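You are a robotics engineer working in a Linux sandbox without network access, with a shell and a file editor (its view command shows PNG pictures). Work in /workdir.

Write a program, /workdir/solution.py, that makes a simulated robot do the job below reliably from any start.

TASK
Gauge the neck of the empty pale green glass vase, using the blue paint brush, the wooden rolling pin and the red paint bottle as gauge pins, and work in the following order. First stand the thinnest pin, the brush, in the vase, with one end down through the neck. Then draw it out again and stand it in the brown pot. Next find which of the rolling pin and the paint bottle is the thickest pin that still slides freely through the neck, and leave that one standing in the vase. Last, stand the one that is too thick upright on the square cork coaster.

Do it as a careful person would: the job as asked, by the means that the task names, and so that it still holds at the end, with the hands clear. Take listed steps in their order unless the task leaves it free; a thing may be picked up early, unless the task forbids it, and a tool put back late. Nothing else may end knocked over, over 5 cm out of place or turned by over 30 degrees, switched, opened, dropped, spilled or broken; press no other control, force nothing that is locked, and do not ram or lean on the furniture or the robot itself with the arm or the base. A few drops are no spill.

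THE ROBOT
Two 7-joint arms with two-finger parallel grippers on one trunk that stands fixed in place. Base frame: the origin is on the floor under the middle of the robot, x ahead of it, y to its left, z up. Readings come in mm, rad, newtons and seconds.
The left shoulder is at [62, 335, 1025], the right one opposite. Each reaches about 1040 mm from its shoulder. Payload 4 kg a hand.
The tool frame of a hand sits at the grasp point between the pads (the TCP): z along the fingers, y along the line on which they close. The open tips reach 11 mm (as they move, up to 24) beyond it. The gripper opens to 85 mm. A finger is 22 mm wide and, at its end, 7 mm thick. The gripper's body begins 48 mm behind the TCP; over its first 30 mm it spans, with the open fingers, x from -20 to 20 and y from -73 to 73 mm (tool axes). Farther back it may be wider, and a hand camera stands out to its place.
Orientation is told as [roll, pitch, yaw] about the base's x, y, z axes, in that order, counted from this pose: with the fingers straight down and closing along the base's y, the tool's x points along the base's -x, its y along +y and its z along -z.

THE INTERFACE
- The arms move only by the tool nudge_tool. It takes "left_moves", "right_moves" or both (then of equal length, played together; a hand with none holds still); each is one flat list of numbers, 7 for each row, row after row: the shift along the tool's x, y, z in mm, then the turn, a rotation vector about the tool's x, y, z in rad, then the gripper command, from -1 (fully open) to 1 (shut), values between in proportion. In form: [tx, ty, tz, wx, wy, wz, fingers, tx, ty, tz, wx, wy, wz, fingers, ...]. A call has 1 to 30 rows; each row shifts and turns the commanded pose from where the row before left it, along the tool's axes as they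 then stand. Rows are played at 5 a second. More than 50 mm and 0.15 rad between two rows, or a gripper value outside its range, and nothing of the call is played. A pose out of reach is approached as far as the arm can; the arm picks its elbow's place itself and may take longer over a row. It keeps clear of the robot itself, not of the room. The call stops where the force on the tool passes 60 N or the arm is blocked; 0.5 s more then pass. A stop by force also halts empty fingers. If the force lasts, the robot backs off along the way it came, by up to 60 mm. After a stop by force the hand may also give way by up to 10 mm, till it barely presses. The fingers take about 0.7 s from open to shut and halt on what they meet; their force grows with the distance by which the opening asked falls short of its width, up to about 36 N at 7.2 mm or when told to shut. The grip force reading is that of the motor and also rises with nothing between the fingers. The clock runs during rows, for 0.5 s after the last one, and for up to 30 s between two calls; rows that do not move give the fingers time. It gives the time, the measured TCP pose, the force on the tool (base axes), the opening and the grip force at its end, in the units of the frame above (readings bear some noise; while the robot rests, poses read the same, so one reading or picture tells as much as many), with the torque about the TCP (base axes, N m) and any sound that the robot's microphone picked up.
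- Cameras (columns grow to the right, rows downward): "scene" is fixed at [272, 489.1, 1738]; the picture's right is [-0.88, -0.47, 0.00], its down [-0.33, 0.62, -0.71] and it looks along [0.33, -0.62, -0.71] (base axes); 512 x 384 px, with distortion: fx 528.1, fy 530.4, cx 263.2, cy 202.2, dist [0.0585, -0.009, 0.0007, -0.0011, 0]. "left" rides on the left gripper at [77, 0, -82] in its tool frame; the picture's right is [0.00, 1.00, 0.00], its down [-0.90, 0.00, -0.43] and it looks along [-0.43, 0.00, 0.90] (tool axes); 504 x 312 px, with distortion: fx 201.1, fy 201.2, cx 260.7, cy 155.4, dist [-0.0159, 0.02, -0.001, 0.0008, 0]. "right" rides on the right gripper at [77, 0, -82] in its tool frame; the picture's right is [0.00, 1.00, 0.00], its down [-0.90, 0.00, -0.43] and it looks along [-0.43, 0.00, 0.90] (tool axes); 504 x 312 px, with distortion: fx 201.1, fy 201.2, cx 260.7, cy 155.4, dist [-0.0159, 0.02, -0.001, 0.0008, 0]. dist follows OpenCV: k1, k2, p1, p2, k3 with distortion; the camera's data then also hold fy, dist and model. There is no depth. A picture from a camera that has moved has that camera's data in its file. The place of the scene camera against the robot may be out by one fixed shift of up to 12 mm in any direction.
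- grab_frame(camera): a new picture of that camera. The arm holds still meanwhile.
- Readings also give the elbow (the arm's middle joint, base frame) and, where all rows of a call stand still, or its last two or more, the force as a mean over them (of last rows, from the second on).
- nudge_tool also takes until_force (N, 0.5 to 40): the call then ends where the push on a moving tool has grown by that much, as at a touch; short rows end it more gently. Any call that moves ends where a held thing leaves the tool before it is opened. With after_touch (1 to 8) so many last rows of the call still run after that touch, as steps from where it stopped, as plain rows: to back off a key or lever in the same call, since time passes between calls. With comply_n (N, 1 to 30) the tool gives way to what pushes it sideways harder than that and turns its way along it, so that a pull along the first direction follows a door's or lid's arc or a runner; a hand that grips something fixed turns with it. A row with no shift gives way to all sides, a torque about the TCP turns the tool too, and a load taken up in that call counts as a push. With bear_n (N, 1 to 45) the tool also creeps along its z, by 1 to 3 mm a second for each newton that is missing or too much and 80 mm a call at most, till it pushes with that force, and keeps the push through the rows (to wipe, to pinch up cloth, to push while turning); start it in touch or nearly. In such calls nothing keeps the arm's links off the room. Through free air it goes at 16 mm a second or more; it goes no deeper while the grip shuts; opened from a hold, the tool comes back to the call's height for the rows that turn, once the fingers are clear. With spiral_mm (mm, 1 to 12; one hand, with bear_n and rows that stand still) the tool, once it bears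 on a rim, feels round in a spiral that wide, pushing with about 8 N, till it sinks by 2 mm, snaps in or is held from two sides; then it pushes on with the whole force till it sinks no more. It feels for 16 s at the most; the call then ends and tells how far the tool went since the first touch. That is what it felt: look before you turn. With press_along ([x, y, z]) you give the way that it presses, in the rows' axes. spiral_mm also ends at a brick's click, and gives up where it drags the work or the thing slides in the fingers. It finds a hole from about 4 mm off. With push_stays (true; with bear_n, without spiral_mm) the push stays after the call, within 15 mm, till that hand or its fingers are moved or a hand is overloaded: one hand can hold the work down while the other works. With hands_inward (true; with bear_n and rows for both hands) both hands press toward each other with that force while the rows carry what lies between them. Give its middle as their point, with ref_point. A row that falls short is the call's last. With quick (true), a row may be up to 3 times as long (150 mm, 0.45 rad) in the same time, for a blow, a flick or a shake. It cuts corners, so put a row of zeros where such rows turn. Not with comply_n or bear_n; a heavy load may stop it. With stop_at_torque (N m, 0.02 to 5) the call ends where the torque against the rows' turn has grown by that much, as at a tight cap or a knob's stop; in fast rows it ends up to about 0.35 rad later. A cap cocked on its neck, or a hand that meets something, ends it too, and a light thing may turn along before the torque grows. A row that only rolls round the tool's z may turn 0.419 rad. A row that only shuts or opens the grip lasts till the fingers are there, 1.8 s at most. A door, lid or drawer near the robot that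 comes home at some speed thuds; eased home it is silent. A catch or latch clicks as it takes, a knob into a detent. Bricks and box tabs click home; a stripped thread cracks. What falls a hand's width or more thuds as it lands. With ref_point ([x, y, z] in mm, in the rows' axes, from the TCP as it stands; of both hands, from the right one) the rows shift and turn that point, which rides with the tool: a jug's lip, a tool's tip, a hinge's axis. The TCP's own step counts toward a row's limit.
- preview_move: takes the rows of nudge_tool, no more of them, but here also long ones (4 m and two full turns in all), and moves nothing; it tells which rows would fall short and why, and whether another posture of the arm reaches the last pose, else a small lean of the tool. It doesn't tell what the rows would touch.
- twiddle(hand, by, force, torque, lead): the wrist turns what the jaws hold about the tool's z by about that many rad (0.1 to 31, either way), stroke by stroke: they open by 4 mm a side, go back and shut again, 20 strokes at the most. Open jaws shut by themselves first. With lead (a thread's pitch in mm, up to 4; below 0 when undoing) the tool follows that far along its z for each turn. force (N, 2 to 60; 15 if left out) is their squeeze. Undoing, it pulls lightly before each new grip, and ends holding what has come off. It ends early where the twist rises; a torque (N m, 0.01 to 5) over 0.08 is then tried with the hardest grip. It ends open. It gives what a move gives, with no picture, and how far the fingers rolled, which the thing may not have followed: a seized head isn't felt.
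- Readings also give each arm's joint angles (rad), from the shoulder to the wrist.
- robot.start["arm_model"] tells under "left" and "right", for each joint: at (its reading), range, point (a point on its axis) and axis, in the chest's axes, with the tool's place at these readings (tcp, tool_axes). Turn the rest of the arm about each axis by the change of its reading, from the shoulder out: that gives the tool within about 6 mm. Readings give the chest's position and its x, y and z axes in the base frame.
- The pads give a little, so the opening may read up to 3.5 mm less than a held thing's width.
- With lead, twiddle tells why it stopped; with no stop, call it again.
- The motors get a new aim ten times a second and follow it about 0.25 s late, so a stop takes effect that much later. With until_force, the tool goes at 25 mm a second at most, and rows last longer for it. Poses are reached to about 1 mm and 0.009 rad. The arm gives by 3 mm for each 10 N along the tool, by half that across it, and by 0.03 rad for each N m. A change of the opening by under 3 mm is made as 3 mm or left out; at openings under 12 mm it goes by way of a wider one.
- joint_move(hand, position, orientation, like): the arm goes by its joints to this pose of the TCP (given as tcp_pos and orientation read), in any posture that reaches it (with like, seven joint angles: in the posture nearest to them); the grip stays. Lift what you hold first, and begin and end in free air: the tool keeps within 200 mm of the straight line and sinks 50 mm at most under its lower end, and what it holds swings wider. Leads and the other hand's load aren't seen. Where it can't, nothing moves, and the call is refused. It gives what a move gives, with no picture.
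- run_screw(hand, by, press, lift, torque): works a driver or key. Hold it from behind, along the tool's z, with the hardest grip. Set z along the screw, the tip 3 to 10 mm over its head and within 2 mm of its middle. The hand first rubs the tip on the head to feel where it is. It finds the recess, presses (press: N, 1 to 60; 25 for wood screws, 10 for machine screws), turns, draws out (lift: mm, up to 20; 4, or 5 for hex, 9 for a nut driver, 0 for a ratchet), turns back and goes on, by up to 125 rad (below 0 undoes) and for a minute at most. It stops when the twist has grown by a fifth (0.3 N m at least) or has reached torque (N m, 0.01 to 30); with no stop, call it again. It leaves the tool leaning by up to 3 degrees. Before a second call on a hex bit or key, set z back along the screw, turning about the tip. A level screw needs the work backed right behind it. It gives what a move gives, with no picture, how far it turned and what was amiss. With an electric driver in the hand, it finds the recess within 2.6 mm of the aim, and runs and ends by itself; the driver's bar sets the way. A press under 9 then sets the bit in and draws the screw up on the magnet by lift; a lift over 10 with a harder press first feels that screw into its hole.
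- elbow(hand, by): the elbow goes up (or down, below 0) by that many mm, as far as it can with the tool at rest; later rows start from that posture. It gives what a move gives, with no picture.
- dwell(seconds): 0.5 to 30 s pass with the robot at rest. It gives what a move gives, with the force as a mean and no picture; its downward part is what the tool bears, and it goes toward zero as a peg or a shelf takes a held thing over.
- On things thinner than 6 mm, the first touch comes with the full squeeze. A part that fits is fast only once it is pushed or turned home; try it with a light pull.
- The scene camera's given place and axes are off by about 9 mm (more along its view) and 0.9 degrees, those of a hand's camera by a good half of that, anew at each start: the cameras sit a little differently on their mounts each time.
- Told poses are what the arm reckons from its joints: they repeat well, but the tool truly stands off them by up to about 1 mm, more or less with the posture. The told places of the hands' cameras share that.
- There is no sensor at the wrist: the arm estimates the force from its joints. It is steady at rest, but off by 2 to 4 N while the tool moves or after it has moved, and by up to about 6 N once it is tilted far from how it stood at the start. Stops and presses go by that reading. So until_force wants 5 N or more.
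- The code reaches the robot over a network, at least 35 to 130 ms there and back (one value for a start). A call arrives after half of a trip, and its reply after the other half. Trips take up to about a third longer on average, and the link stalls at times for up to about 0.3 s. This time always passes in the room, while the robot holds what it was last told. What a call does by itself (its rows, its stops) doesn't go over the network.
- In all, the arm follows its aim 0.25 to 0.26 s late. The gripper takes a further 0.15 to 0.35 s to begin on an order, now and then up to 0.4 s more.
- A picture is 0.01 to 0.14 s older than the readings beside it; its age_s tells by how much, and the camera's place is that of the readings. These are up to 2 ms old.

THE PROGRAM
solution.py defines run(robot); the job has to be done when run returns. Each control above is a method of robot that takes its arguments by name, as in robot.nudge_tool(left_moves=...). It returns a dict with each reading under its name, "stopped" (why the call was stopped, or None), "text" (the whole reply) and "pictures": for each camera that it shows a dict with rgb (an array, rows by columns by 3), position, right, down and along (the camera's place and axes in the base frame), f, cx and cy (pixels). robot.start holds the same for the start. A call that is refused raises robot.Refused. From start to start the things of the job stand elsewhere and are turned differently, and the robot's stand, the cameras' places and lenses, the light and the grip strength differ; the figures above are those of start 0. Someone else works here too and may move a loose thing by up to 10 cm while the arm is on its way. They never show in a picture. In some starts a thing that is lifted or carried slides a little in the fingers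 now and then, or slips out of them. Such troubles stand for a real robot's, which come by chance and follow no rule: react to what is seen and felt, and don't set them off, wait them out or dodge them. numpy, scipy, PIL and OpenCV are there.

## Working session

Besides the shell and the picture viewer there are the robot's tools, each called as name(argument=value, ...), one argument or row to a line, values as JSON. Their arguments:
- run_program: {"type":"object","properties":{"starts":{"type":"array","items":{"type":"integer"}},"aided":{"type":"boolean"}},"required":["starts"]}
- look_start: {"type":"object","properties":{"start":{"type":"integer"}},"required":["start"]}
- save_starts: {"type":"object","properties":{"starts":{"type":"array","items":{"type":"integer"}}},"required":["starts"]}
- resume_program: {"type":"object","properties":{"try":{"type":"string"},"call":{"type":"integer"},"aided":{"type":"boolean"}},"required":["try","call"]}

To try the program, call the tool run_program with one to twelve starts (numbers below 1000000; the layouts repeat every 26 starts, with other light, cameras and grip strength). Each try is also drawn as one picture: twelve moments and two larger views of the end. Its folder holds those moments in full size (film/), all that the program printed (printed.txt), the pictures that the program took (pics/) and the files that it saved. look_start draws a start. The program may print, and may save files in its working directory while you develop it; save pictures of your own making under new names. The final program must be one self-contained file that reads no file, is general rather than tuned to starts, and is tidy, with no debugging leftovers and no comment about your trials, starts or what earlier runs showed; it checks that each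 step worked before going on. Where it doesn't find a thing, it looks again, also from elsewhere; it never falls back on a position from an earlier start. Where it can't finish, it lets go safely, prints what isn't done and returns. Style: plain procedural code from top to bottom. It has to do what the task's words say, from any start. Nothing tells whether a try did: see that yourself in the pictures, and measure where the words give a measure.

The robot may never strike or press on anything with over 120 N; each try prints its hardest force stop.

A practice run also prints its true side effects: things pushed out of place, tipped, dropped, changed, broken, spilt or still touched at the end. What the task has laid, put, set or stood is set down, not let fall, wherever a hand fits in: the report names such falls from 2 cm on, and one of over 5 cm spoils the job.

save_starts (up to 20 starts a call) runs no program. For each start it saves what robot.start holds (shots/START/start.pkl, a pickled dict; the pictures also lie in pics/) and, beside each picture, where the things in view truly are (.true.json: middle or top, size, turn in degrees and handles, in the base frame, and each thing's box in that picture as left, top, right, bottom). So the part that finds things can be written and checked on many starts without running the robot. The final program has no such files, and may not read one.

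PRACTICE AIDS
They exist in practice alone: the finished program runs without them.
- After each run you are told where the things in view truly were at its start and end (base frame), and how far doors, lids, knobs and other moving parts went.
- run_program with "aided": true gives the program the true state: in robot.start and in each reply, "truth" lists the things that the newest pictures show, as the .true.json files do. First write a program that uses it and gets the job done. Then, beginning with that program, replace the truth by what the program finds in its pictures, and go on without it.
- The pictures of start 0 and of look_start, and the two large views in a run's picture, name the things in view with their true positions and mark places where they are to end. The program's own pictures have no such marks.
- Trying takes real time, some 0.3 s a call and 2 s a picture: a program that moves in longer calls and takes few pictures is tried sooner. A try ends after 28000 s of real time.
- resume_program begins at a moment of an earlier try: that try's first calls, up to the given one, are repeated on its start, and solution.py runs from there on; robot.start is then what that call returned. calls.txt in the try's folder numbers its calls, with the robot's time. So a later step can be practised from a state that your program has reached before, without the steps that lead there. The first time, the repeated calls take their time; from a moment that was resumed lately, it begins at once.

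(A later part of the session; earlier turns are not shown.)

run_program(
  starts=[0],
  aided=true,
)

```text
start 0: the program ran to its end; ended at 10 s after 19 calls; force stops 0; side effects: none; picture: runs/003_start0/film.png
truly, at the start (base frame, mm): paint brush middle [686.0, -14.0, 934.0], turned -143.0 degrees; daisy vase top [510.0, 98.0, 935.0], turned -116.0 degrees; pinch pot top [525.0, -130.0, 935.0], turned 143.0 degrees; rolling pin middle [764.0, -127.0, 947.0], turned -124.0 degrees; paint bottle middle [805.0, -281.0, 1016.0], turned -137.0 degrees; cork coaster middle [919.0, -138.0, 932.0], turned 57.0 degrees; daisy vase middle [510.0, 98.0, 998.0], turned -116.0 degrees; glazed pot middle [525.0, -130.0, 965.0], turned 143.0 degrees
truly, at the end (base frame, mm): paint brush middle [686.0, -14.0, 934.0], turned -143.0 degrees; daisy vase top [510.0, 98.0, 935.0], turned -116.0 degrees; pinch pot top [525.0, -130.0, 935.0], turned 143.0 degrees; rolling pin middle [764.0, -127.0, 947.0], turned -124.0 degrees; paint bottle middle [805.0, -281.0, 1016.0], turned -137.0 degrees; cork coaster middle [919.0, -138.0, 932.0], turned 57.0 degrees; glazed pot middle [525.0, -130.0, 965.0], turned 143.0 degrees; daisy vase middle [510.0, 98.0, 998.0], turned -116.0 degrees; bunch of daisies middle [694.0, 424.0, 948.0], turned -45.0 degrees
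, 'top': [525.0, -130.0, 935.0], 'size': [41.0, 41.0], 'yaw': 143.0}, {'name': 'rolling pin', 'centre': [764.0, -127.0, 947.0], 'size': [280.0, 34.0, 34.0], 'yaw': -124.0, 'tilt': 0, 'foot_top_z': [930.0, 964.0]}, {'name': 'paint bottle', 'centre': [805.0, -281.0, 1016.0], 'size': [50.0, 50.0, 172.0], 'yaw': -137.0, 'tilt': 0, 'foot_top_z': [930.0, 1102.0]}, {'name': 'cork coaster', 'centre': [919.0, -138.0, 932.0], 'size': [90.0, 90.0, 4.0], 'yaw': 57.0, 'tilt': 0, 'foot_top_z': [930.0, 934.0]}, {'name': 'glazed pot', 'centre': [525.0, -130.0, 965.0], 'size': [70.0, 70.0, 70.0], 'yaw': 143.0, 'tilt': 0, 'foot_top_z': [930.0, 1000.0]}, {'name': 'daisy vase', 'centre': [510.0, 98.0, 998.0], 'size': [88.0, 84.0, 136.0], 'yaw': -116.0, 'tilt': 0, 'foot_top_z': [930.0, 1066.0]}, {'name': 'bunch of daisies', 'centre': [694.0, 424.0, 948.0], 'size': [347.0, 233.0, 400.0], 'yaw': -45.0, 'tilt': 0, 'foot_top_z': [748.0, 1148.0]}], 'pictures': {}}
nudge 0.4385356903076172 [] time: 10.0
left_tcp_pos: [534.3, 98.0, 1190.7]
left_orientation: [-0.005, 0.026, 0.0]
left_contact_force: [-2.2, 2.4, 0.6]
left_ft_torque: [-0.39, -0.28, 0.11]
left_grip_width: 85.0
left_finger_force: 0.0
left_joint angles: [0.424, 0.646, -0.07, 0.468, 0.028, 2.049, 2.674]
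left_elbow: [293.0, 230.9, 1361.0]
right_tcp_pos: [649.7, -150.6, 1114.8]
right_orientation: [0.002, -0.005, 0.0]
right_contact_force: [-1.1, 0.3, 0.2]
right_ft_torque: [-0.04, -0.28, -0.22]
right_grip_width: 42.7
right_finger_force: 0.1
right_joint angles: [0.293, 0.934, 0.0, 0.141, 0.0, 2.061, 2.85]
right_elbow: [385.9, -237.0, 1275.0]
right hand out of reach, approached as far as the arm can: row 1 (row 1: joint 6 at its end (1 is at the shoulder); short by 19.0 mm and 0.0 rad)
right joints allow a turn about the tool's z of: [5.934, -0.175]
chest position: [-0.1, 0.0, 1024.7]
chest axes: [[1.0, 0.0, 0.0], [0.0, 1.0, 0.0], [0.0, 0.0, 1.0]] ['stopped', 'text', 'time', 'left_tcp_pos', 'left_orientation', 'left_contact_force', 'left_ft_torque', 'left_grip_width', 'left_finger_force', 'left_joint angles', 'left_elbow', 'right_tcp_pos', 'right_orientation', 'right_contact_force', 'right_ft_torque', 'right_grip_width', 'right_finger_force', 'right_joint angles', 'right_elbow', 'right hand out of reach, approached as far as the arm can', "right joints allow a turn about the tool's z of", 'chest position', 'chest axes', 'truth', 'pictures']
grab 0.30913519859313965 ['right'] taken ['stopped', 'text', 'taken', 'truth', 'pictures']
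```

```bash
cd /workdir && ls -R runs | head -60; cat runs/003_start0/calls.txt; python3 - <<'E'
import re
t=open('/workdir/runs/003_start0/printed.txt').read()
t=re.sub(r"'truth': \[.*?\], 'pictures'","",t)
for l in t.split('\n'):
    if re.match(r'(left|right)_(contact|ft|grip|finger|elbow)|chest',l): continue
    print(l[:900])
E
```

```text
runs:
003_start0

runs/003_start0:
calls.txt
film
film.png
log.pkl
pics
printed.txt
solution.py

runs/003_start0/film:
00_0s.png
01_0s.png
02_5s.png
03_5s.png
04_5s.png
05_5s.png
06_7s.png
07_7s.png
08_7s.png
09_7s.png
10_10s.png
11_10s.png

runs/003_start0/pics:
000_left.json
000_left.png
000_right.json
000_right.png
000_scene.json
000_scene.png
003_left.json
003_left.png
006_left.json
006_left.png
010_right.json
010_right.png
013_right.json
013_right.png
014_scene.json
014_scene.png
017_right.json
017_right.png
020_right.json
020_right.png
1 0.0 s preview_move
2 2.1 s nudge_tool
3 2.2 s grab_frame
4 2.2 s preview_move
5 3.0 s nudge_tool
6 3.0 s grab_frame
7 3.1 s preview_move
8 5.3 s nudge_tool
9 5.4 s grab_frame
10 5.4 s preview_move
11 6.9 s nudge_tool
12 6.9 s grab_frame
13 7.0 s grab_frame
14 7.0 s preview_move
15 9.0 s nudge_tool
16 9.1 s grab_frame
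17 9.1 s preview_move
18 10.0 s nudge_tool
19 10.1 s grab_frame
[{'name': 'paint brush', 'centre': [686.0, -14.0, 934.0], 'size': [230.0, 8.0, 9.0], 'yaw': -143.0, 'tilt': 0, 'foot_top_z': [929.0, 939.0]}, {'name': 'daisy vase', 'top': [510.0, 98.0, 935.0], 'size': [41.0, 41.0], 'yaw': -116.0}, {'name': 'pinch pot', 'top': [525.0, -130.0, 935.0], 'size': [41.0, 41.0], 'yaw': 143.0}, {'name': 'rolling pin', 'centre': [764.0, -127.0, 947.0], 'size': [280.0, 34.0, 34.0], 'yaw': -124.0, 'tilt': 0, 'foot_top_z': [930.0, 964.0]}, {'name': 'paint bottle', 'centre': [805.0, -281.0, 1016.0], 'size': [50.0, 50.0, 172.0], 'yaw': -137.0, 'tilt': 0, 'foot_top_z': [930.0, 1102.0]}, {'name': 'cork coaster', 'centre': [919.0, -138.0, 932.0], 'size': [90.0, 90.0, 4.0], 'yaw': 57.0, 'tilt': 0, 'foot_top_z': [930.0, 934.0]}, {'name': 'daisy vase', 'centre': [510.0, 98.0, 998.0], 'size': [88.0, 84.0, 136.0], 'yaw': -116.0, 'tilt': 0, 'foot_top_z': [930.0, 1066.0]}, {'na
preview 0.23476290702819824 {'stopped': None, 'text': 'left hand would fall short: row 5 (row 5: joint 6 at its end (1 is at the shoulder); short by 10.0 mm and 0.0 rad; no clear posture reaches the last pose from here; it does with the tool turned by [0.0, -0.262, 0.0] rad about the base axes)', 'left hand would fall short': 'row 5 (row 5: joint 6 at its end (1 is at the shoulder); short by 10.0 mm and 0.0 rad; no clear posture reaches the last pose from here; it does with the tool turned by [0.0, -0.262, 0.0] rad about the base axes)', : {}}
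nudge 0.9774889945983887 [] time: 2.1
left_tcp_pos: [539.5, 97.1, 1197.0]
left_orientation: [-0.002, -0.002, 0.0]
left_joint angles: [0.449, 0.651, -0.002, 0.435, 0.0, 2.054, 2.691]
left hand out of reach, approached as far as the arm can: row 5 (row 5: joint 6 at its end (1 is at the shoulder); short by 10.0 mm and 0.0 rad)
right_tcp_pos: [327.2, -185.5, 1185.7]
right_orientation: [0.0, 0.0, 0.0]
right_joint angles: [0.482, -0.014, -0.01, 1.428, 0.0, 1.73, 2.651]
left joints allow a turn about the tool's z of: [0.349, -5.76]
grab 0.3965287208557129 ['left'] taken ['stopped', 'text', 'taken', 'truth', 'pictures']
preview 0.0998084545135498 {'stopped': None, 'text': 'left hand would fall short: row 1, 2, 3 (row 1: joint 6 at its end (1 is at the shoulder); short by 11.0 mm and 0.07 rad; no clear posture reaches the last pose from here; it does with the tool turned by [0.0, -0.262, 0.0] rad about the base axes)', 'left hand would fall short': 'row 1, 2, 3 (row 1: joint 6 at its end (1 is at the shoulder); short by 11.0 mm and 0.07 rad; no clear posture reaches the last pose from here; it does with the tool turned by [0.0, -0.262, 0.0] rad about the base axes)', : {}}
nudge 0.35968875885009766 [] time: 3.0
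left_tcp_pos: [534.2, 98.0, 1190.8]
left_orientation: [-0.005, 0.026, 0.0]
left_joint angles: [0.424, 0.646, -0.07, 0.469, 0.028, 2.047, 2.674]
left hand out of reach, approached as far as the arm can: row 1 (row 1: joint 6 at its end (1 is at the shoulder); short by 11.0 mm and 0.07 rad)
right_tcp_pos: [327.2, -185.5, 1185.6]
right_orientation: [0.0, 0.0, 0.0]
right_joint angles: [0.48, -0.016, -0.01, 1.428, 0.0, 1.73, 2.651]
left joints allow a turn about the tool's z of: [0.349, -5.76]
grab 0.3403301239013672 ['left'] taken ['stopped', 'text', 'taken', 'truth', 'pictures']
preview 0.19558453559875488 {'stopped': None, 'text': 'right hand would fall short: row 8, 9 (row 8: joint 6 at its end (1 is at the shoulder); short by 37.0 mm and 0.0 rad; no clear posture reaches the last pose from here; it does with the tool turned by [0.367, -0.367, 0.0] rad about the base axes)', 'right hand would fall short': 'row 8, 9 (row 8: joint 6 at its end (1 is at the shoulder); short by 37.0 mm and 0.0 rad; no clear posture reaches the last pose from here; it does with the tool turned by [0.367, -0.367, 0.0] rad about the base axes)', : {}}
nudge 1.0723824501037598 [] time: 5.3
left_tcp_pos: [534.3, 98.1, 1190.6]
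left_orientation: [-0.005, 0.026, 0.0]
left_joint angles: [0.424, 0.646, -0.07, 0.468, 0.028, 2.049, 2.674]
right_tcp_pos: [577.6, -196.6, 1195.2]
right_orientation: [0.0, 0.0, 0.0]
right_joint angles: [0.25, 0.656, 0.002, 0.429, -0.002, 2.056, 2.892]
right hand out of reach, approached as far as the arm can: row 8 (row 8: joint 6 at its end (1 is at the shoulder); short by 37.0 mm and 0.0 rad)
right joints allow a turn about the tool's z of: [5.934, -0.175]
grab 0.5321371555328369 ['right'] taken ['stopped', 'text', 'taken', 'truth', 'pictures']
preview 0.08193111419677734 {'stopped': None, 'text': 'every row is in reach', 'every row is in reach': '', : {}}
nudge 0.6632452011108398 [] time: 6.9
left_tcp_pos: [534.3, 98.1, 1190.7]
left_orientation: [-0.005, 0.026, 0.0]
left_joint angles: [0.424, 0.646, -0.07, 0.468, 0.028, 2.049, 2.674]
right_tcp_pos: [650.2, -149.8, 1100.0]
right_orientation: [0.0, 0.0, 0.0]
right_joint angles: [0.295, 0.887, -0.002, 0.295, 0.002, 1.96, 2.847]
right joints allow a turn about the tool's z of: [5.934, -0.175]
grab 0.349165678024292 ['right'] taken ['stopped', 'text', 'taken', 'truth', 'pictures']
grab 0.3679177761077881 ['scene'] taken ['stopped', 'text', 'taken', 'truth', 'pictures']
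preview 0.08358407020568848 {'stopped': None, 'text': 'every row is in reach', 'every row is in reach': '', : {}}
nudge 0.7652709484100342 [] time: 9.0
left_tcp_pos: [534.3, 98.0, 1190.6]
left_orientation: [-0.005, 0.026, 0.0]
left_joint angles: [0.424, 0.646, -0.07, 0.468, 0.028, 2.049, 2.674]
right_tcp_pos: [650.5, -150.4, 1100.6]
right_orientation: [0.0, -0.002, 0.0]
right_joint angles: [0.293, 0.887, -0.002, 0.297, 0.002, 1.958, 2.848]
right joints allow a turn about the tool's z of: [5.934, -0.175]
grab 0.33743786811828613 ['right'] taken ['stopped', 'text', 'taken', 'truth', 'pictures']
preview 0.11931228637695312 {'stopped': None, 'text': 'right hand would fall short: row 1, 2, 3 (row 1: joint 6 at its end (1 is at the shoulder); short by 19.0 mm and 0.0 rad; no clear posture reaches the last pose from here; it does with the tool turned by [0.367, -0.367, 0.0] rad about the base axes)', 'right hand would fall short': 'row 1, 2, 3 (row 1: joint 6 at its end (1 is at the shoulder); short by 19.0 mm and 0.0 rad; no clear posture reaches the last pose from here; it does with the tool turned by [0.367, -0.367, 0.0] rad about the base axes)', : {}}
nudge 0.4385356903076172 [] time: 10.0
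left_tcp_pos: [534.3, 98.0, 1190.7]
left_orientation: [-0.005, 0.026, 0.0]
left_joint angles: [0.424, 0.646, -0.07, 0.468, 0.028, 2.049, 2.674]
right_tcp_pos: [649.7, -150.6, 1114.8]
right_orientation: [0.002, -0.005, 0.0]
right_joint angles: [0.293, 0.934, 0.0, 0.141, 0.0, 2.061, 2.85]
right hand out of reach, approached as far as the arm can: row 1 (row 1: joint 6 at its end (1 is at the shoulder); short by 19.0 mm and 0.0 rad)
right joints allow a turn about the tool's z of: [5.934, -0.175]
grab 0.30913519859313965 ['right'] taken ['stopped', 'text', 'taken', 'truth', 'pictures']
```

View /workdir/runs/003_start0/film.png

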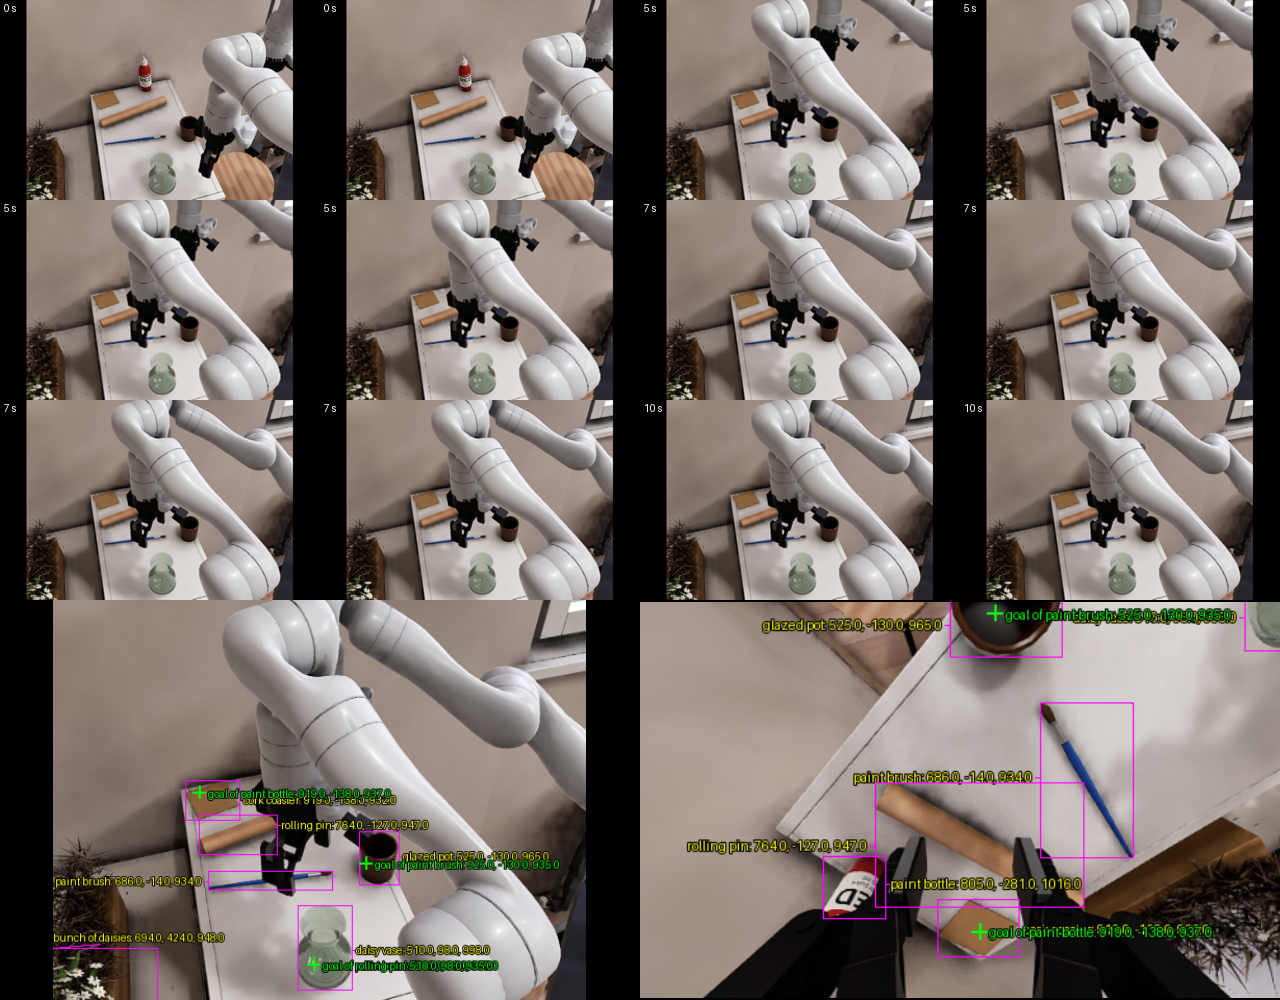

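```bash
cd /workdir && python3 - <<'E'
import cv2,numpy as np
fs=['003_left','010_right','013_right','017_right']
ims=[cv2.resize(cv2.imread(f'runs/003_start0/pics/{f}.png'),None,fx=2,fy=2,interpolation=cv2.INTER_CUBIC) for f in fs]
cv2.imwrite('dev/v.png',np.vstack([np.hstack(ims[:2]),np.hstack(ims[2:])]))
E
```

```text
(no output)
```

View /workdir/dev/v.png

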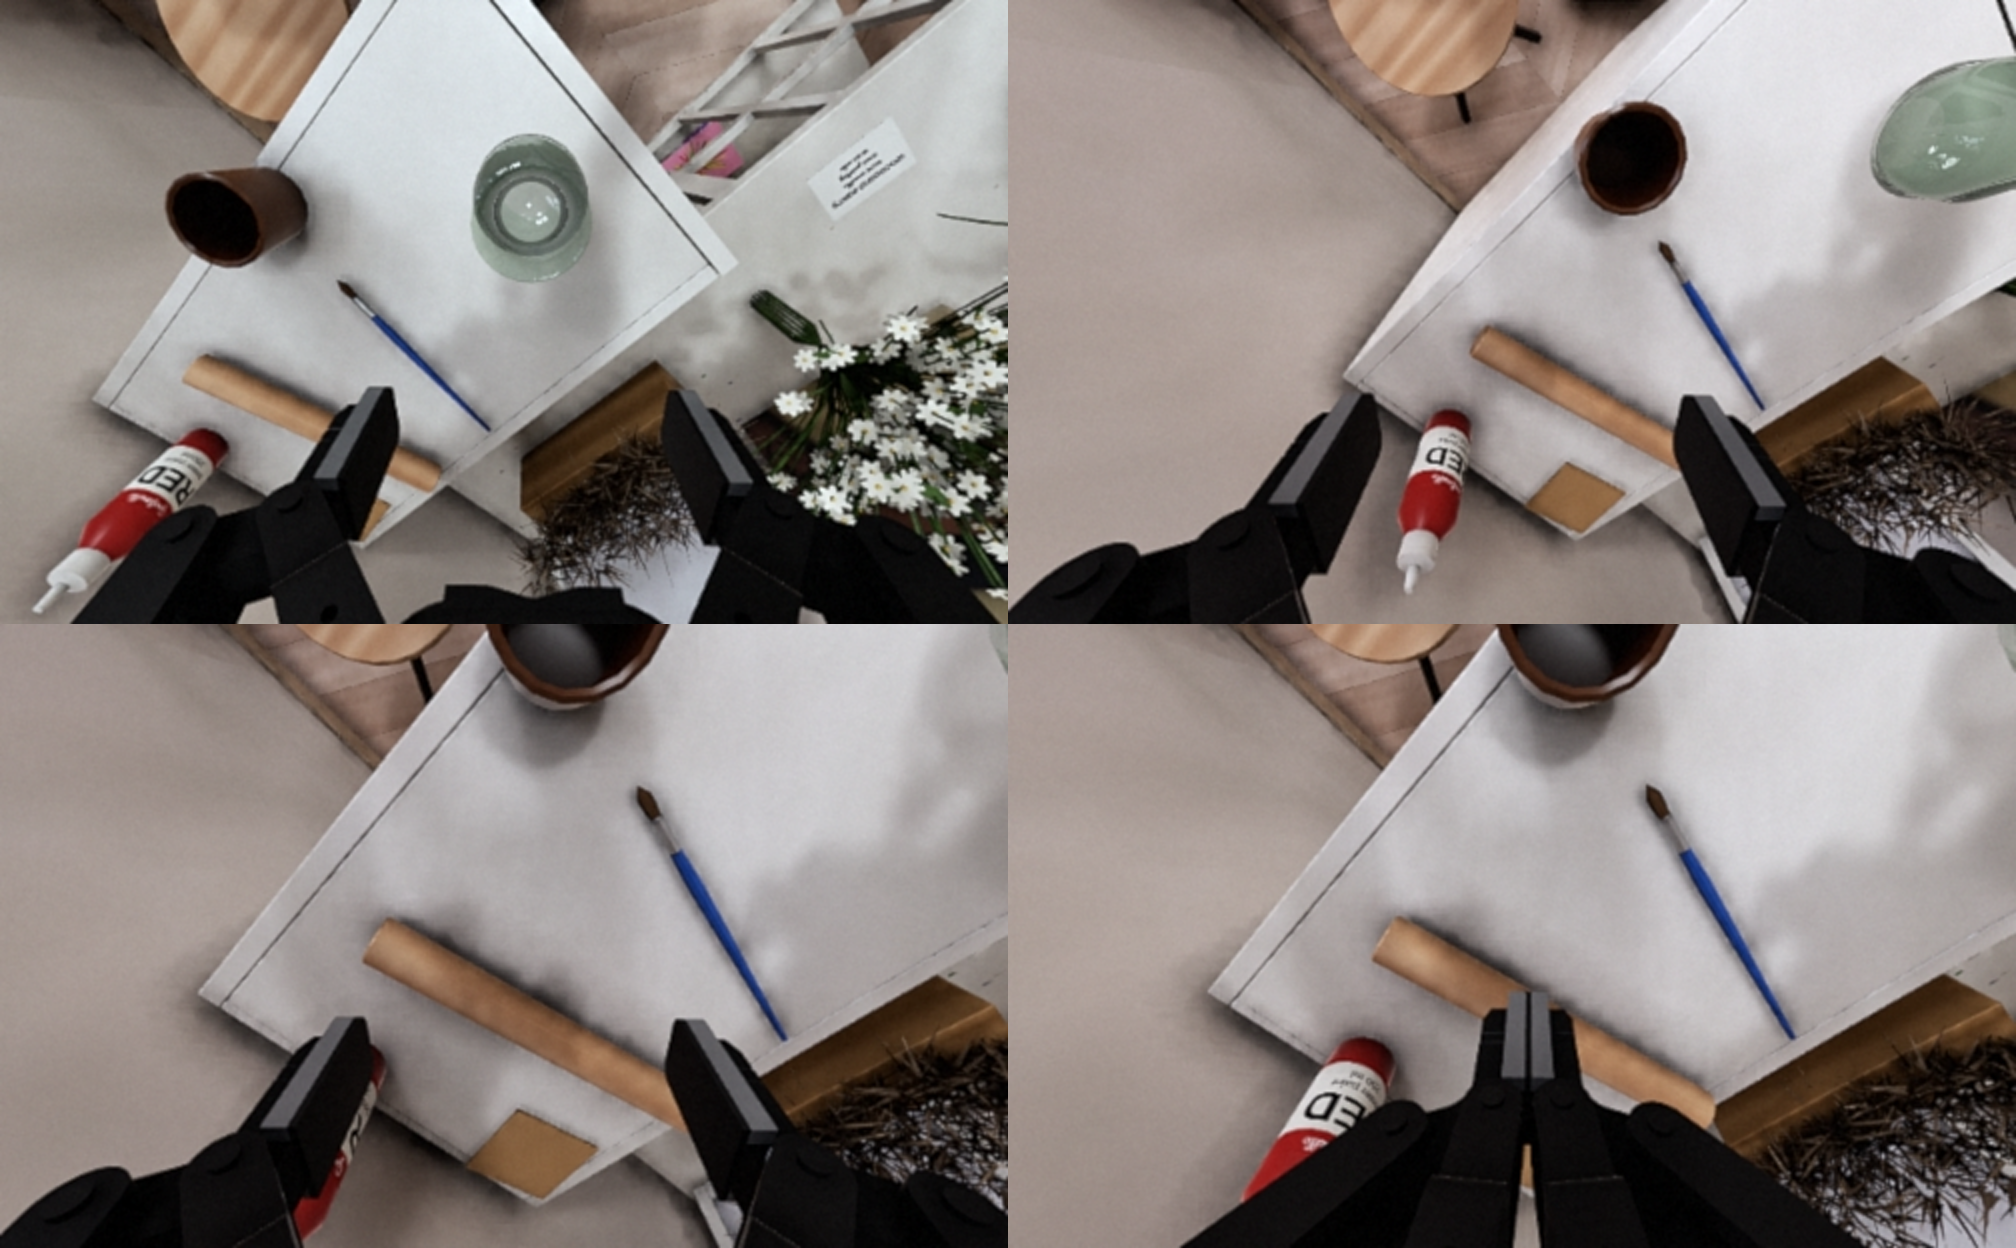

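```bash
cd /workdir && cat > dev/kin0.py <<'E'
import numpy as np
from scipy.spatial.transform import Rotation as Rot
R0=np.diag([-1.,1,-1])
def pose(r,h):
    return np.array(r[h+'_tcp_pos']), Rot.from_euler('xyz',r[h+'_orientation']).as_matrix()@R0
def eul(R): return Rot.from_matrix(R@R0).as_euler('xyz')
def fk(m,chest,q):
    R=np.eye(3);t=np.zeros(3);P=[];A=[]
    for i in range(7):
        a=np.array(m['axis'][i]);a=a/np.linalg.norm(a);p=np.array(m['point'][i])
        P.append(R@p+t+chest);A.append(R@a)
        Ri=Rot.from_rotvec(a*(q[i]-m['at'][i])).as_matrix()
        t=t+R@(p-Ri@p);R=R@Ri
    T=Rot.from_matrix(np.array(m['tool_axes']).T).as_matrix()
    return R@np.array(m['tcp'])+t+chest,R@T,np.array(P),np.array(A)
def rows(p0,Ra,p1,Rb,g=-1,sl=40,sa=0.14):
    w=Rot.from_matrix(Ra.T@Rb).as_rotvec()
    n=int(max(1,np.ceil(np.linalg.norm(p1-p0)/sl),np.ceil(np.linalg.norm(w)/sa)))
    out=[]
    for i in range(n):
        R=Ra@Rot.from_rotvec(w*i/n).as_matrix()
        out+=list(R.T@(p1-p0)/n)+list(w/n)+[g]
    return [float(x) for x in out]
E
python3 - <<'E'
import sys,pickle;sys.path.insert(0,'/workdir/dev')
from kin0 import *
np.set_printoptions(precision=3,suppress=True,linewidth=150)
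log=pickle.load(open('/workdir/runs/003_start0/log.pkl','rb'))
s=log[0];ch=np.array(s['chest position'])
for r in log:
    if 'time' not in r: continue
    for h in('left','right'):
        p,R,P,A=fk(s['arm_model'][h],ch,r[h+'_joint angles'])
        p1,R1=pose(r,h)
        print(h,p-p1,Rot.from_matrix(R.T@R1).as_rotvec())
for h in('left','right'):
    p,R,P,A=fk(s['arm_model'][h],ch,np.zeros(7));print(p,'\n',R,'\n',P,'\n',A)
print(log[2])
E
```

```text
left [ 0.084  0.329 -0.02 ] [-0.     0.     0.001]
right [ 0.12  -0.374 -0.754] [-0.001 -0.002 -0.001]
left [ 0.203 -0.483 -0.552] [ 0.    -0.001 -0.   ]
right [-0.169  0.161 -0.754] [-0.001 -0.002  0.001]
left [ 0.483 -0.122 -0.368] [-0.001  0.001 -0.   ]
right [-0.165 -0.522 -0.047] [-0.    -0.    -0.001]
left [-0.012 -0.012  0.12 ] [-0.001 -0.    -0.   ]
right [0.215 0.083 0.125] [ 0.001  0.    -0.   ]
left [-0.012 -0.012  0.02 ] [-0.001 -0.    -0.   ]
right [-0.427  0.487  0.135] [-0.001 -0.     0.001]
left [-0.012  0.088  0.12 ] [-0.001 -0.    -0.   ]
right [-0.139 -0.023 -1.047] [-0.001 -0.002 -0.   ]
left [-0.012  0.088  0.02 ] [-0.001 -0.    -0.   ]
right [ 0.081 -0.088  0.086] [-0.     0.     0.001]
[  59.943  328.571 2069.359] 
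 [[-1. -0.  0.]
 [ 0. -1. -0.]
 [ 0. -0.  1.]] 
 [[  59.9    330.     896.3  ]
 [  59.884  335.367 1024.7  ]
 [  59.855  341.765 1235.06 ]
 [  59.864  335.442 1445.463]
 [  59.845  328.985 1653.879]
 [  59.87   328.858 1759.859]
 [  59.905  328.624 1927.359]] 
 [[ 0.  0. -1.]
 [ 0.  1.  0.]
 [-0.  0.  1.]
 [-0.  1.  0.]
 [-0. -0.  1.]
 [ 0.  1.  0.]
 [ 0. -0.  1.]]
[  59.798 -328.666 2069.413] 
 [[-1. -0.  0.]
 [ 0. -1.  0.]
 [ 0.  0.  1.]] 
 [[  59.9   -330.     896.3  ]
 [  59.896 -335.412 1024.7  ]
 [  59.912 -341.799 1235.123]
 [  59.902 -335.393 1445.447]
 [  59.896 -328.967 1653.929]
 [  59.851 -328.774 1759.813]
 [  59.805 -328.661 1927.313]] 
 [[ 0.  0.  1.]
 [ 0.  1.  0.]
 [-0. -0. -1.]
 [ 0.  1. -0.]
 [-0. -0. -1.]
 [ 0.  1. -0.]
 [-0. -0. -1.]]
{'stopped': None, 'text': 'taken', 'taken': '', 'truth': [{'name': 'paint brush', 'centre': [686.0, -14.0, 934.0], 'size': [230.0, 8.0, 9.0], 'yaw': -143.0, 'tilt': 0, 'foot_top_z': [929.0, 939.0]}, {'name': 'daisy vase', 'top': [510.0, 98.0, 935.0], 'size': [41.0, 41.0], 'yaw': -116.0}, {'name': 'pinch pot', 'top': [525.0, -130.0, 935.0], 'size': [41.0, 41.0], 'yaw': 143.0}, {'name': 'rolling pin', 'centre': [764.0, -127.0, 947.0], 'size': [280.0, 34.0, 34.0], 'yaw': -124.0, 'tilt': 0, 'foot_top_z': [930.0, 964.0]}, {'name': 'paint bottle', 'centre': [805.0, -281.0, 1016.0], 'size': [50.0, 50.0, 172.0], 'yaw': -137.0, 'tilt': 0, 'foot_top_z': [930.0, 1102.0]}, {'name': 'cork coaster', 'centre': [919.0, -138.0, 932.0], 'size': [90.0, 90.0, 4.0], 'yaw': 57.0, 'tilt': 0, 'foot_top_z': [930.0, 934.0]}, {'name': 'daisy vase', 'centre': [510.0, 98.0, 998.0], 'size': [88.0, 84.0, 136.0], 'yaw': -116.0, 'tilt': 0, 'foot_top_z': [930.0, 1066.0]}, {'name': 'glazed pot', 'centre': [525.0, -130.0, 965.0], 'size': [70.0, 70.0, 70.0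], 'yaw': 143.0, 'tilt': 0, 'foot_top_z': [930.0, 1000.0]}, {'name': 'bunch of daisies', 'centre': [694.0, 424.0, 948.0], 'size': [347.0, 233.0, 400.0], 'yaw': -45.0, 'tilt': 0, 'foot_top_z': [748.0, 1148.0]}], 'pictures': {'left': {'position': array([ 462.7,   97.2, 1278.6]), 'right': array([ 0.002,  1.   , -0.   ]), 'down': array([ 0.902, -0.002,  0.431]), 'along': array([ 0.431, -0.001, -0.902]), 'f': 201.1, 'cx': 260.7, 'cy': 155.4, 'fy': 201.2, 'dist': array([-0.016,  0.02 , -0.001,  0.001,  0.   ]), 'model': 'radial', 'age_s': 0.019, 'rgb': array([[[ 79,  67,  60],
        [ 77,  66,  58],
        [ 76,  65,  58],
        ...,
        [208, 215, 214],
        [206, 212, 213],
        [206, 214, 214]],

       [[ 80,  70,  62],
        [ 75,  65,  57],
        [ 75,  66,  57],
        ...,
        [207, 213, 213],
        [208, 215, 215],
        [209, 216, 216]],

       [[ 81,  70,  64],
        [ 78,  67,  60],
        [ 77,  67,  59],
        ...,
        [208, 214, 215],
        [208, 214, 215],
        [207, 213, 213]],

       ...,

       [[145, 133, 127],
        [146, 134, 128],
        [145, 135, 127],
        ...,
        [117, 107,  82],
        [117, 106,  81],
        [118, 106,  81]],

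       [[147, 135, 129],
        [146, 135, 128],
        [145, 135, 128],
        ...,
        [123, 112,  86],
        [122, 109,  83],
        [122, 109,  83]],

       [[152, 141, 134],
        [149, 138, 132],
        [150, 139, 132],
        ...,
        [122, 110,  85],
        [124, 112,  87],
        [124, 112,  86]]], shape=(312, 504, 3), dtype=uint8)}}}
```

```bash
cd /workdir && cat > dev/kin1.py <<'E'
import numpy as np
from scipy.spatial.transform import Rotation as Rot
R0=np.diag([-1.,1,-1])
def pose(r,h):
    return np.array(r[h+'_tcp_pos']), Rot.from_euler('xyz',r[h+'_orientation']).as_matrix()@R0
def eul(R): return [float(x) for x in Rot.from_matrix(R@R0).as_euler('xyz')]
def mkarm(s,h):
    m=s['arm_model'][h];ch=np.array(s['chest position'])
    A=np.array(m['axis']);A/=np.linalg.norm(A,axis=1)[:,None]
    K=np.array([np.cross(np.eye(3),a) for a in A])
    return dict(A=A,K=K,K2=K@K,P=np.array(m['point'])+ch,at=np.array(m['at']),lim=np.array(m['range']),tcp=np.array(m['tcp'])+ch,T=Rot.from_matrix(np.array(m['tool_axes']).T).as_matrix())
def fk(a,q):
    q=np.atleast_2d(q);N=len(q);R=np.tile(np.eye(3),(N,1,1));t=np.zeros((N,3));P=np.empty((N,7,3));A=np.empty((N,7,3))
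    d=q-a['at']
    for i in range(7):
        P[:,i]=R@a['P'][i]+t;A[:,i]=R@a['A'][i]
        R=R@(np.eye(3)+np.sin(d[:,i,None,None])*a['K'][i]+(1-np.cos(d[:,i,None,None]))*a['K2'][i])
        t=P[:,i]-R@a['P'][i]
    return R@a['tcp']+t,R@a['T'],P,A
def ik(a,p,R,q,it=60,fix3=True):
    q=np.atleast_2d(q).astype(float).copy()
    for k in range(it):
        pp,RR,P,A=fk(a,q)
        e=np.hstack([(p-pp)/300,Rot.from_matrix(R@RR.transpose(0,2,1)).as_rotvec()])
        J=np.concatenate([np.cross(A,pp[:,None]-P)/300,A],2)
        if fix3: J[:,2]=0
        dq=(J@np.linalg.solve(J.transpose(0,2,1)@J+1e-3*np.eye(6),e[...,None]))[...,0]
        q+=dq/np.maximum(1,np.abs(dq).max(1,keepdims=True)/0.4)
    q=(q+np.pi)%(2*np.pi)-np.pi
    return q,(np.abs(e).max(1)<2e-3)&(q>a['lim'][:,0]).all(1)&(q<a['lim'][:,1]).all(1)
def tool(yaw,pitch,roll):
    # pitch: below horizontal; roll 0: camera on top
    z=np.array([np.cos(yaw)*np.cos(pitch),np.sin(yaw)*np.cos(pitch),-np.sin(pitch)])
    x=np.array([np.cos(yaw)*np.sin(pitch),np.sin(yaw)*np.sin(pitch),np.cos(pitch)])
    return np.column_stack([x,np.cross(z,x),z])@Rot.from_rotvec([0,0,roll]).as_matrix()
def rows(p0,Ra,p1,Rb,g=-1,sl=40,sa=0.14):
    w=Rot.from_matrix(Ra.T@Rb).as_rotvec()
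    n=int(max(1,np.ceil(np.linalg.norm(p1-p0)/sl),np.ceil(np.linalg.norm(w)/sa)))
    out=[]
    for i in range(n):
        R=Ra@Rot.from_rotvec(w*i/n).as_matrix()
        out+=list(R.T@(p1-p0)/n)+list(w/n)+[g]
    return [float(x) for x in out]
E
cat dev/kin1.py > solution.py; cat >> solution.py <<'E'
import pickle,time
def run(robot):
    np.set_printoptions(precision=3,suppress=True,linewidth=150)
    r=robot.start; log=[]
    arms={h:mkarm(r,h) for h in('left','right')}
    Q=lambda h: np.array(r[h+'_joint angles'])
    def extra(r): return [l for l in r['text'].split('\n') if not l.startswith(('left_','right_','chest','time')) and 'allow' not in l]
    def jq(h,q):
        nonlocal r
        p,R,_,_=fk(arms[h],q);q0=Q(h);t0=r['time'];p0=pose(r,h)[0]
        try: r=robot.joint_move(hand=h,position=[float(x) for x in p[0]],orientation=eul(R[0]),like=[float(x) for x in q])
        except robot.Refused as e: print('refused',e);return
        print('JM',h,'dt %.2f'%(r['time']-t0),'maxdq %.2f'%np.abs(q-q0).max(),'dp %.0f'%np.linalg.norm(p[0]-p0),'dq',q-q0,'err',Q(h)-q,pose(r,h)[0]-p[0],extra(r))
    def jm(h,p,R,q3=0,br=1):
        seeds=np.array([[q1,0.3,q3,1.5,a,b,c] for q1 in(Q(h)[0],) for a in(-1.5,0,1.5) for b in(-1,1) for c in(-2,0,2)])
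        q,ok=ik(arms[h],np.array(p,float),R,seeds)
        q=q[ok&(q[:,5]*br>0)]
        if not len(q): print('no ik',p);return
        jq(h,q[np.abs(q-Q(h)).sum(1).argmin()])
    def go(h,p,R,g=-1):
        nonlocal r
        p0,Ra=pose(r,h);t0=r['time']
        m=rows(p0,Ra,np.array(p,float),R,g)
        r=robot.nudge_tool(**{h+'_moves':m})
        print('GO',h,len(m)//7,'dt %.2f'%(r['time']-t0),Q(h),pose(r,h)[0]-p,extra(r))
    def grab(c):
        x=robot.grab_frame(camera=c); log.append((c,x['pictures'][c],r))
    D=np.radians
    q=Q('left');q[6]=0;jq('left',q)
    q=Q('right');q[6]=0;jq('right',q)
    jm('left',[350,400,1300],tool(D(0),D(45),0))
    jm('right',[450,-300,1250],tool(D(10),D(45),0),q3=0.7)
    for i in range(3): go('right',*pose(r,'right'))
    for i in range(3):
        go('right',[450,-300,1300],tool(D(10),D(45),0))
        go('right',[450,-300,1250],tool(D(10),D(45),0))
    jm('right',[550,-250,1250],tool(D(10),D(45),0))
    for pt in (30,15,0,-15,0,20): go('right',[550,-250,1250],tool(D(10),D(pt),0))
    for y in (30,50,70,30,-10,-40): go('right',[550,-250,1250],tool(D(y),D(10),0))
    for y in (-40,0,40): go('right',[600,-200,1200],tool(D(y),D(45),0))
    for y in (40,0,-40): go('right',[600,-200,1200],tool(D(y),D(0),0))
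    jm('right',[450,-300,1250],tool(D(10),D(45),0))
    # side views of the things
    for p,R in [([400,170,1080],tool(D(-35),D(5),0)),([400,170,1000],tool(D(-35),D(0),0)),([420,160,980],tool(D(-35),D(-5),0)),([480,110,1110],tool(D(-35),D(40),0)),([470,120,1130],tool(D(-35),D(62),0))]:
        if p[2]==1080: jm('left',[400,170,1200],R,br=-1)
        go('left',p,R);grab('left');grab('right');grab('scene')
    jm('left',[350,400,1300],tool(D(0),D(45),0))
    jm('right',[430,-200,1150],tool(D(35),D(10),0),br=-1)
    for p,R in [([440,-190,980],tool(D(35),D(0),0)),([470,-170,1050],tool(D(35),D(35),0)),([500,-150,1080],tool(D(35),D(65),0)),([600,-100,1080],tool(D(35),D(65),0)),([680,-20,1020],tool(D(35),D(65),0)),([680,-200,1100],tool(D(-20),D(10),0)),([700,-230,1020],tool(D(-25),D(0),0))]:
        go('right',p,R);grab('right');grab('left');grab('scene')
    pickle.dump(log,open('log.pkl','wb'))
E
```

```text
(no output)
```

run_program(
  starts=[0],
  aided=true,
)

```text
start 0: the program ran to its end; ended at 92 s after 81 calls; force stops 0; side effects: pinch pot is still touched; picture: runs/004_start0/film.png
truly, at the start (base frame, mm): paint brush middle [686.0, -14.0, 934.0], turned -143.0 degrees; daisy vase top [510.0, 98.0, 935.0], turned -116.0 degrees; pinch pot top [525.0, -130.0, 935.0], turned 143.0 degrees; rolling pin middle [764.0, -127.0, 947.0], turned -124.0 degrees; paint bottle middle [805.0, -281.0, 1016.0], turned -137.0 degrees; cork coaster middle [919.0, -138.0, 932.0], turned 57.0 degrees; daisy vase middle [510.0, 98.0, 998.0], turned -116.0 degrees; glazed pot middle [525.0, -130.0, 965.0], turned 143.0 degrees
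truly, at the end (base frame, mm): paint brush middle [686.0, -14.0, 934.0], turned -143.0 degrees; pinch pot top [526.0, -130.0, 936.0], turned 143.0 degrees; rolling pin middle [764.0, -127.0, 947.0], turned -124.0 degrees; paint bottle middle [805.0, -281.0, 1016.0], turned -137.0 degrees; cork coaster middle [919.0, -138.0, 932.0], turned 57.0 degrees; glazed pot middle [527.0, -132.0, 966.0], turned 143.0 degrees; daisy vase middle [510.0, 98.0, 998.0], turned -116.0 degrees; bunch of daisies middle [694.0, 424.0, 948.0], turned -45.0 degrees
 -2.623 -0.805  2.489] [-0.3 -1.3  0.4] []
GO right 5 dt 2.20 [-0.916  0.721 -1.806  1.477 -2.356 -1.016  3.051] [ 0.4 -0.4  0.1] []
GO right 6 dt 2.50 [-1.011  1.37  -2.028  2.138 -0.855 -0.579  2.066] [-0.8  1.2  0.3] []
GO right 6 dt 1.80 [-0.501  0.883 -1.709  2.269 -0.674 -1.702  1.229] [ 0.4 -0.3 -0.8] []
GO right 5 dt 1.50 [ 0.232  0.714 -0.967  1.717 -1.194 -2.051  1.014] [-0.5 -0.2  0.5] []
JM right dt 9.40 maxdq 3.01 dp 186 dq [-0.285 -1.044  0.967  0.037  0.997  3.006 -0.737] err [-0.005 -0.     0.     0.002 -0.005  0.     0.009] [-0.   0.  -0.5] []
no ik [400, 170, 1200]
GO left 9 dt 2.00 [-0.052 -0.6    0.197  2.527 -1.396  0.541  1.669] [-16.9  82.7  79.3] ['left hand out of reach, approached as far as the arm can: row 6 (row 6: joint 4 at its end (1 is at the shoulder); short by 9.0 mm and 0.035 rad)']
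GO left 5 dt 1.00 [-0.054 -0.6    0.195  2.527 -1.395  0.541  1.665] [-16.8  82.9 159.7] ['left hand out of reach, approached as far as the arm can: row 1 (row 1: joint 4 at its end (1 is at the shoulder); short by 36.0 mm and 0.087 rad)']
GO left 6 dt 0.90 [-0.054 -0.6    0.195  2.527 -1.395  0.541  1.665] [-36.8  92.9 179.6] ['left hand out of reach, approached as far as the arm can: row 1 (row 1: joint 4 at its end (1 is at the shoulder); short by 34.0 mm and 0.087 rad)']
GO left 5 dt 1.80 [-0.293 -0.112 -0.571  2.103 -0.848  0.4    0.983] [-0.8 -0.4  0.9] []
GO left 3 dt 1.80 [-0.358  0.049 -0.792  1.672 -0.065  0.953  0.209] [ 0.6  0.2 -0.2] []
JM left dt 3.10 maxdq 0.79 dp 349 dq [-0.432 -0.52   0.792 -0.019 -0.472  0.424  0.525] err [ 0.012  0.003  0.005 -0.004  0.006  0.    -0.004] [0.1 0.4 0.2] []
no ik [430, -200, 1150]
GO right 8 dt 2.00 [ 0.988 -0.529  0.703  2.529 -0.541 -0.168  0.812] [  5.1 -57.1 138.3] ['right hand out of reach, approached as far as the arm can: row 4 (row 4: joint 4 at its end (1 is at the shoulder); short by 3.0 mm and 0.017 rad)']
GO right 3 dt 1.40 [ 1.595 -0.372  1.222  2.423 -0.396 -0.084  0.808] [-0.4  0.7 -0.6] []
GO right 4 dt 1.80 [ 1.239  0.155  1.096  1.752 -0.389  0.946  0.6  ] [ 0.3 -0.5  0.7] []
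GO right 3 dt 1.60 [ 0.941  0.475  0.974  1.408 -0.679  1.124  0.717] [ 0.2  0.9 -0.8] []
GO right 4 dt 1.60 [ 0.831  0.745  0.867  1.129 -0.789  1.117  0.606] [ 0.5 -0.5  0.7] []
GO right 10 dt 2.70 [ 1.358  0.773  1.178  1.958 -1.173 -0.387  0.274] [-0.2  0.3  1.9] []
GO right 3 dt 1.40 [ 1.194  1.018  1.007  1.957 -1.122 -0.614 -0.033] [ 0.7 -1.8  5.7] ['the right wrist leant on something, up to 9 N']
```

```bash
cd /workdir && cat runs/004_start0/printed.txt | head -42; python3 - <<'E'
import cv2,numpy as np,pickle
log=pickle.load(open('runs/004_start0/log.pkl','rb'))
print([(i,l[0]) for i,l in enumerate(log)])
def m(idx,f):
    ims=[cv2.resize(log[i][1]['rgb'][:,:,::-1],(672,416),interpolation=cv2.INTER_CUBIC) for i in idx]
    cv2.imwrite(f,np.vstack([np.hstack(ims[i:i+3]) for i in range(0,len(ims),3)]))
m([0,9,12,15,18,21,24,27,30,33,16,19],'dev/v.png')
E
```

```text
JM left dt 7.70 maxdq 2.41 dp 0 dq [ 0.     0.     0.     0.     0.     0.    -2.407] err [ 0.023  0.     0.031  0.    -0.009  0.003  0.007] [ 0.094 -0.074 -0.28 ] []
JM right dt 8.30 maxdq 2.65 dp 1 dq [ 0.     0.     0.     0.     0.     0.    -2.651] err [-0.049  0.    -0.048  0.    -0.002 -0.002  0.003] [ 0.046 -0.106  0.454] []
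JM left dt 3.90 maxdq 1.28 dp 349 dq [-1.279 -0.682  0.248  0.382 -0.586 -0.293  0.725] err [ 0.012  0.002  0.    -0.004  0.01  -0.002 -0.01 ] [ 0.2 -0.4 -0. ] []
no ik [450, -300, 1250]
GO right 1 dt 0.80 [ 0.431 -0.014 -0.058  1.428 -0.002  1.728  0.003] [0. 0. 0.] []
GO right 1 dt 0.70 [ 0.431 -0.014 -0.058  1.428 -0.002  1.728  0.003] [0. 0. 0.] []
GO right 1 dt 0.80 [ 0.431 -0.014 -0.058  1.428 -0.002  1.728  0.003] [0. 0. 0.] []
GO right 7 dt 2.00 [ 0.337 -0.321  0.211  1.581  0.024  1.091  0.065] [ 0.3 -0.3 -0.5] []
GO right 2 dt 1.00 [ 0.326 -0.351  0.206  1.759  0.028  0.939  0.065] [-0.6  0.5  0.6] []
GO right 2 dt 1.00 [ 0.332 -0.319  0.213  1.578  0.012  1.096  0.07 ] [ 0.1 -0.1  0.1] []
GO right 2 dt 0.90 [ 0.321 -0.349  0.206  1.761  0.021  0.939  0.073] [-0.2  0.3 -0.5] []
GO right 2 dt 1.00 [ 0.321 -0.318  0.204  1.578  0.016  1.094  0.073] [ 0.8 -0.3 -0.4] []
GO right 2 dt 0.90 [ 0.316 -0.351  0.211  1.761  0.005  0.939  0.082] [-1.  -0.1  0.6] []
JM right dt 1.60 maxdq 0.27 dp 113 dq [-0.169  0.266 -0.211 -0.184 -0.03  -0.074 -0.046] err [ 0.014  0.001  0.01  -0.004  0.006  0.004 -0.008] [ 0.1 -0.   0.4] []
GO right 2 dt 1.00 [ 0.169 -0.202  0.024  1.876 -0.065  0.424  0.08 ] [-0.4 -0.3 -0.8] []
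GO right 2 dt 1.30 [ 0.312 -0.243  0.134  2.154 -0.115 -0.087  0.148] [0.5 0.4 0.4] []
GO right 2 dt 1.10 [ 0.415 -0.166  0.236  2.377 -0.017 -0.641  0.047] [-0.3  0.1  0.1] []
GO right 2 dt 1.20 [ 0.281  0.089  0.157  2.527  0.045 -1.3   -0.038] [-0.1  0.   0.1] []
GO right 2 dt 1.50 [ 0.291 -0.15   0.133  2.384  0.016 -0.67   0.012] [-0.4 -0.3  0. ] []
GO right 3 dt 1.30 [ 0.246 -0.239  0.082  2.063 -0.01   0.096  0.031] [ 0.1  0.1 -0.4] []
GO right 3 dt 1.70 [ 1.401 -0.623  1.08   2.162  0.185 -0.061  0.361] [0.  0.6 0.1] []
GO right 3 dt 1.20 [ 1.682 -0.986  1.15   1.934  0.246  0.374  0.637] [ 0.1 -0.5 -0.5] []
GO right 3 dt 1.30 [ 1.925 -1.215  1.127  1.623  0.244  0.85   0.836] [ 0.2 -0.5 -0.1] []
GO right 5 dt 1.50 [ 1.395 -0.62   1.075  2.164  0.134 -0.059  0.415] [-0.5 -0.7  0.2] []
GO right 5 dt 2.30 [ 0.264 -0.117 -0.3    2.138 -1.356 -0.735  1.08 ] [ 0.5  0.4 -0.2] []
GO right 4 dt 1.50 [ 0.464  0.25  -0.447  1.778 -1.639 -1.564  1.138] [-0.7  0.5  0.2] []
GO right 5 dt 1.70 [ 0.318  0.403 -0.508  1.199 -2.168 -1.522  1.637] [ 0.8  0.8 -0.2] []
GO right 6 dt 1.80 [-0.206  0.113 -0.66   1.562 -2.623 -0.805  2.489] [-0.3 -1.3  0.4] []
GO right 5 dt 2.20 [-0.916  0.721 -1.806  1.477 -2.356 -1.016  3.051] [ 0.4 -0.4  0.1] []
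GO right 6 dt 2.50 [-1.011  1.37  -2.028  2.138 -0.855 -0.579  2.066] [-0.8  1.2  0.3] []
GO right 6 dt 1.80 [-0.501  0.883 -1.709  2.269 -0.674 -1.702  1.229] [ 0.4 -0.3 -0.8] []
GO right 5 dt 1.50 [ 0.232  0.714 -0.967  1.717 -1.194 -2.051  1.014] [-0.5 -0.2  0.5] []
JM right dt 9.40 maxdq 3.01 dp 186 dq [-0.285 -1.044  0.967  0.037  0.997  3.006 -0.737] err [-0.005 -0.     0.     0.002 -0.005  0.     0.009] [-0.   0.  -0.5] []
no ik [400, 170, 1200]
GO left 9 dt 2.00 [-0.052 -0.6    0.197  2.527 -1.396  0.541  1.669] [-16.9  82.7  79.3] ['left hand out of reach, approached as far as the arm can: row 6 (row 6: joint 4 at its end (1 is at the shoulder); short by 9.0 mm and 0.035 rad)']
GO left 5 dt 1.00 [-0.054 -0.6    0.195  2.527 -1.395  0.541  1.665] [-16.8  82.9 159.7] ['left hand out of reach, approached as far as the arm can: row 1 (row 1: joint 4 at its end (1 is at the shoulder); short by 36.0 mm and 0.087 rad)']
GO left 6 dt 0.90 [-0.054 -0.6    0.195  2.527 -1.395  0.541  1.665] [-36.8  92.9 179.6] ['left hand out of reach, approached as far as the arm can: row 1 (row 1: joint 4 at its end (1 is at the shoulder); short by 34.0 mm and 0.087 rad)']
GO left 5 dt 1.80 [-0.293 -0.112 -0.571  2.103 -0.848  0.4    0.983] [-0.8 -0.4  0.9] []
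GO left 3 dt 1.80 [-0.358  0.049 -0.792  1.672 -0.065  0.953  0.209] [ 0.6  0.2 -0.2] []
JM left dt 3.10 maxdq 0.79 dp 349 dq [-0.432 -0.52   0.792 -0.019 -0.472  0.424  0.525] err [ 0.012  0.003  0.005 -0.004  0.006  0.    -0.004] [0.1 0.4 0.2] []
no ik [430, -200, 1150]
GO right 8 dt 2.00 [ 0.988 -0.529  0.703  2.529 -0.541 -0.168  0.812] [  5.1 -57.1 138.3] ['right hand out of reach, approached as far as the arm can: row 4 (row 4: joint 4 at its end (1 is at the shoulder); short by 3.0 mm and 0.017 rad)']
[(0, 'left'), (1, 'right'), (2, 'scene'), (3, 'left'), (4, 'right'), (5, 'scene'), (6, 'left'), (7, 'right'), (8, 'scene'), (9, 'left'), (10, 'right'), (11, 'scene'), (12, 'left'), (13, 'right'), (14, 'scene'), (15, 'right'), (16, 'left'), (17, 'scene'), (18, 'right'), (19, 'left'), (20, 'scene'), (21, 'right'), (22, 'left'), (23, 'scene'), (24, 'right'), (25, 'left'), (26, 'scene'), (27, 'right'), (28, 'left'), (29, 'scene'), (30, 'right'), (31, 'left'), (32, 'scene'), (33, 'right'), (34, 'left'), (35, 'scene')]
```

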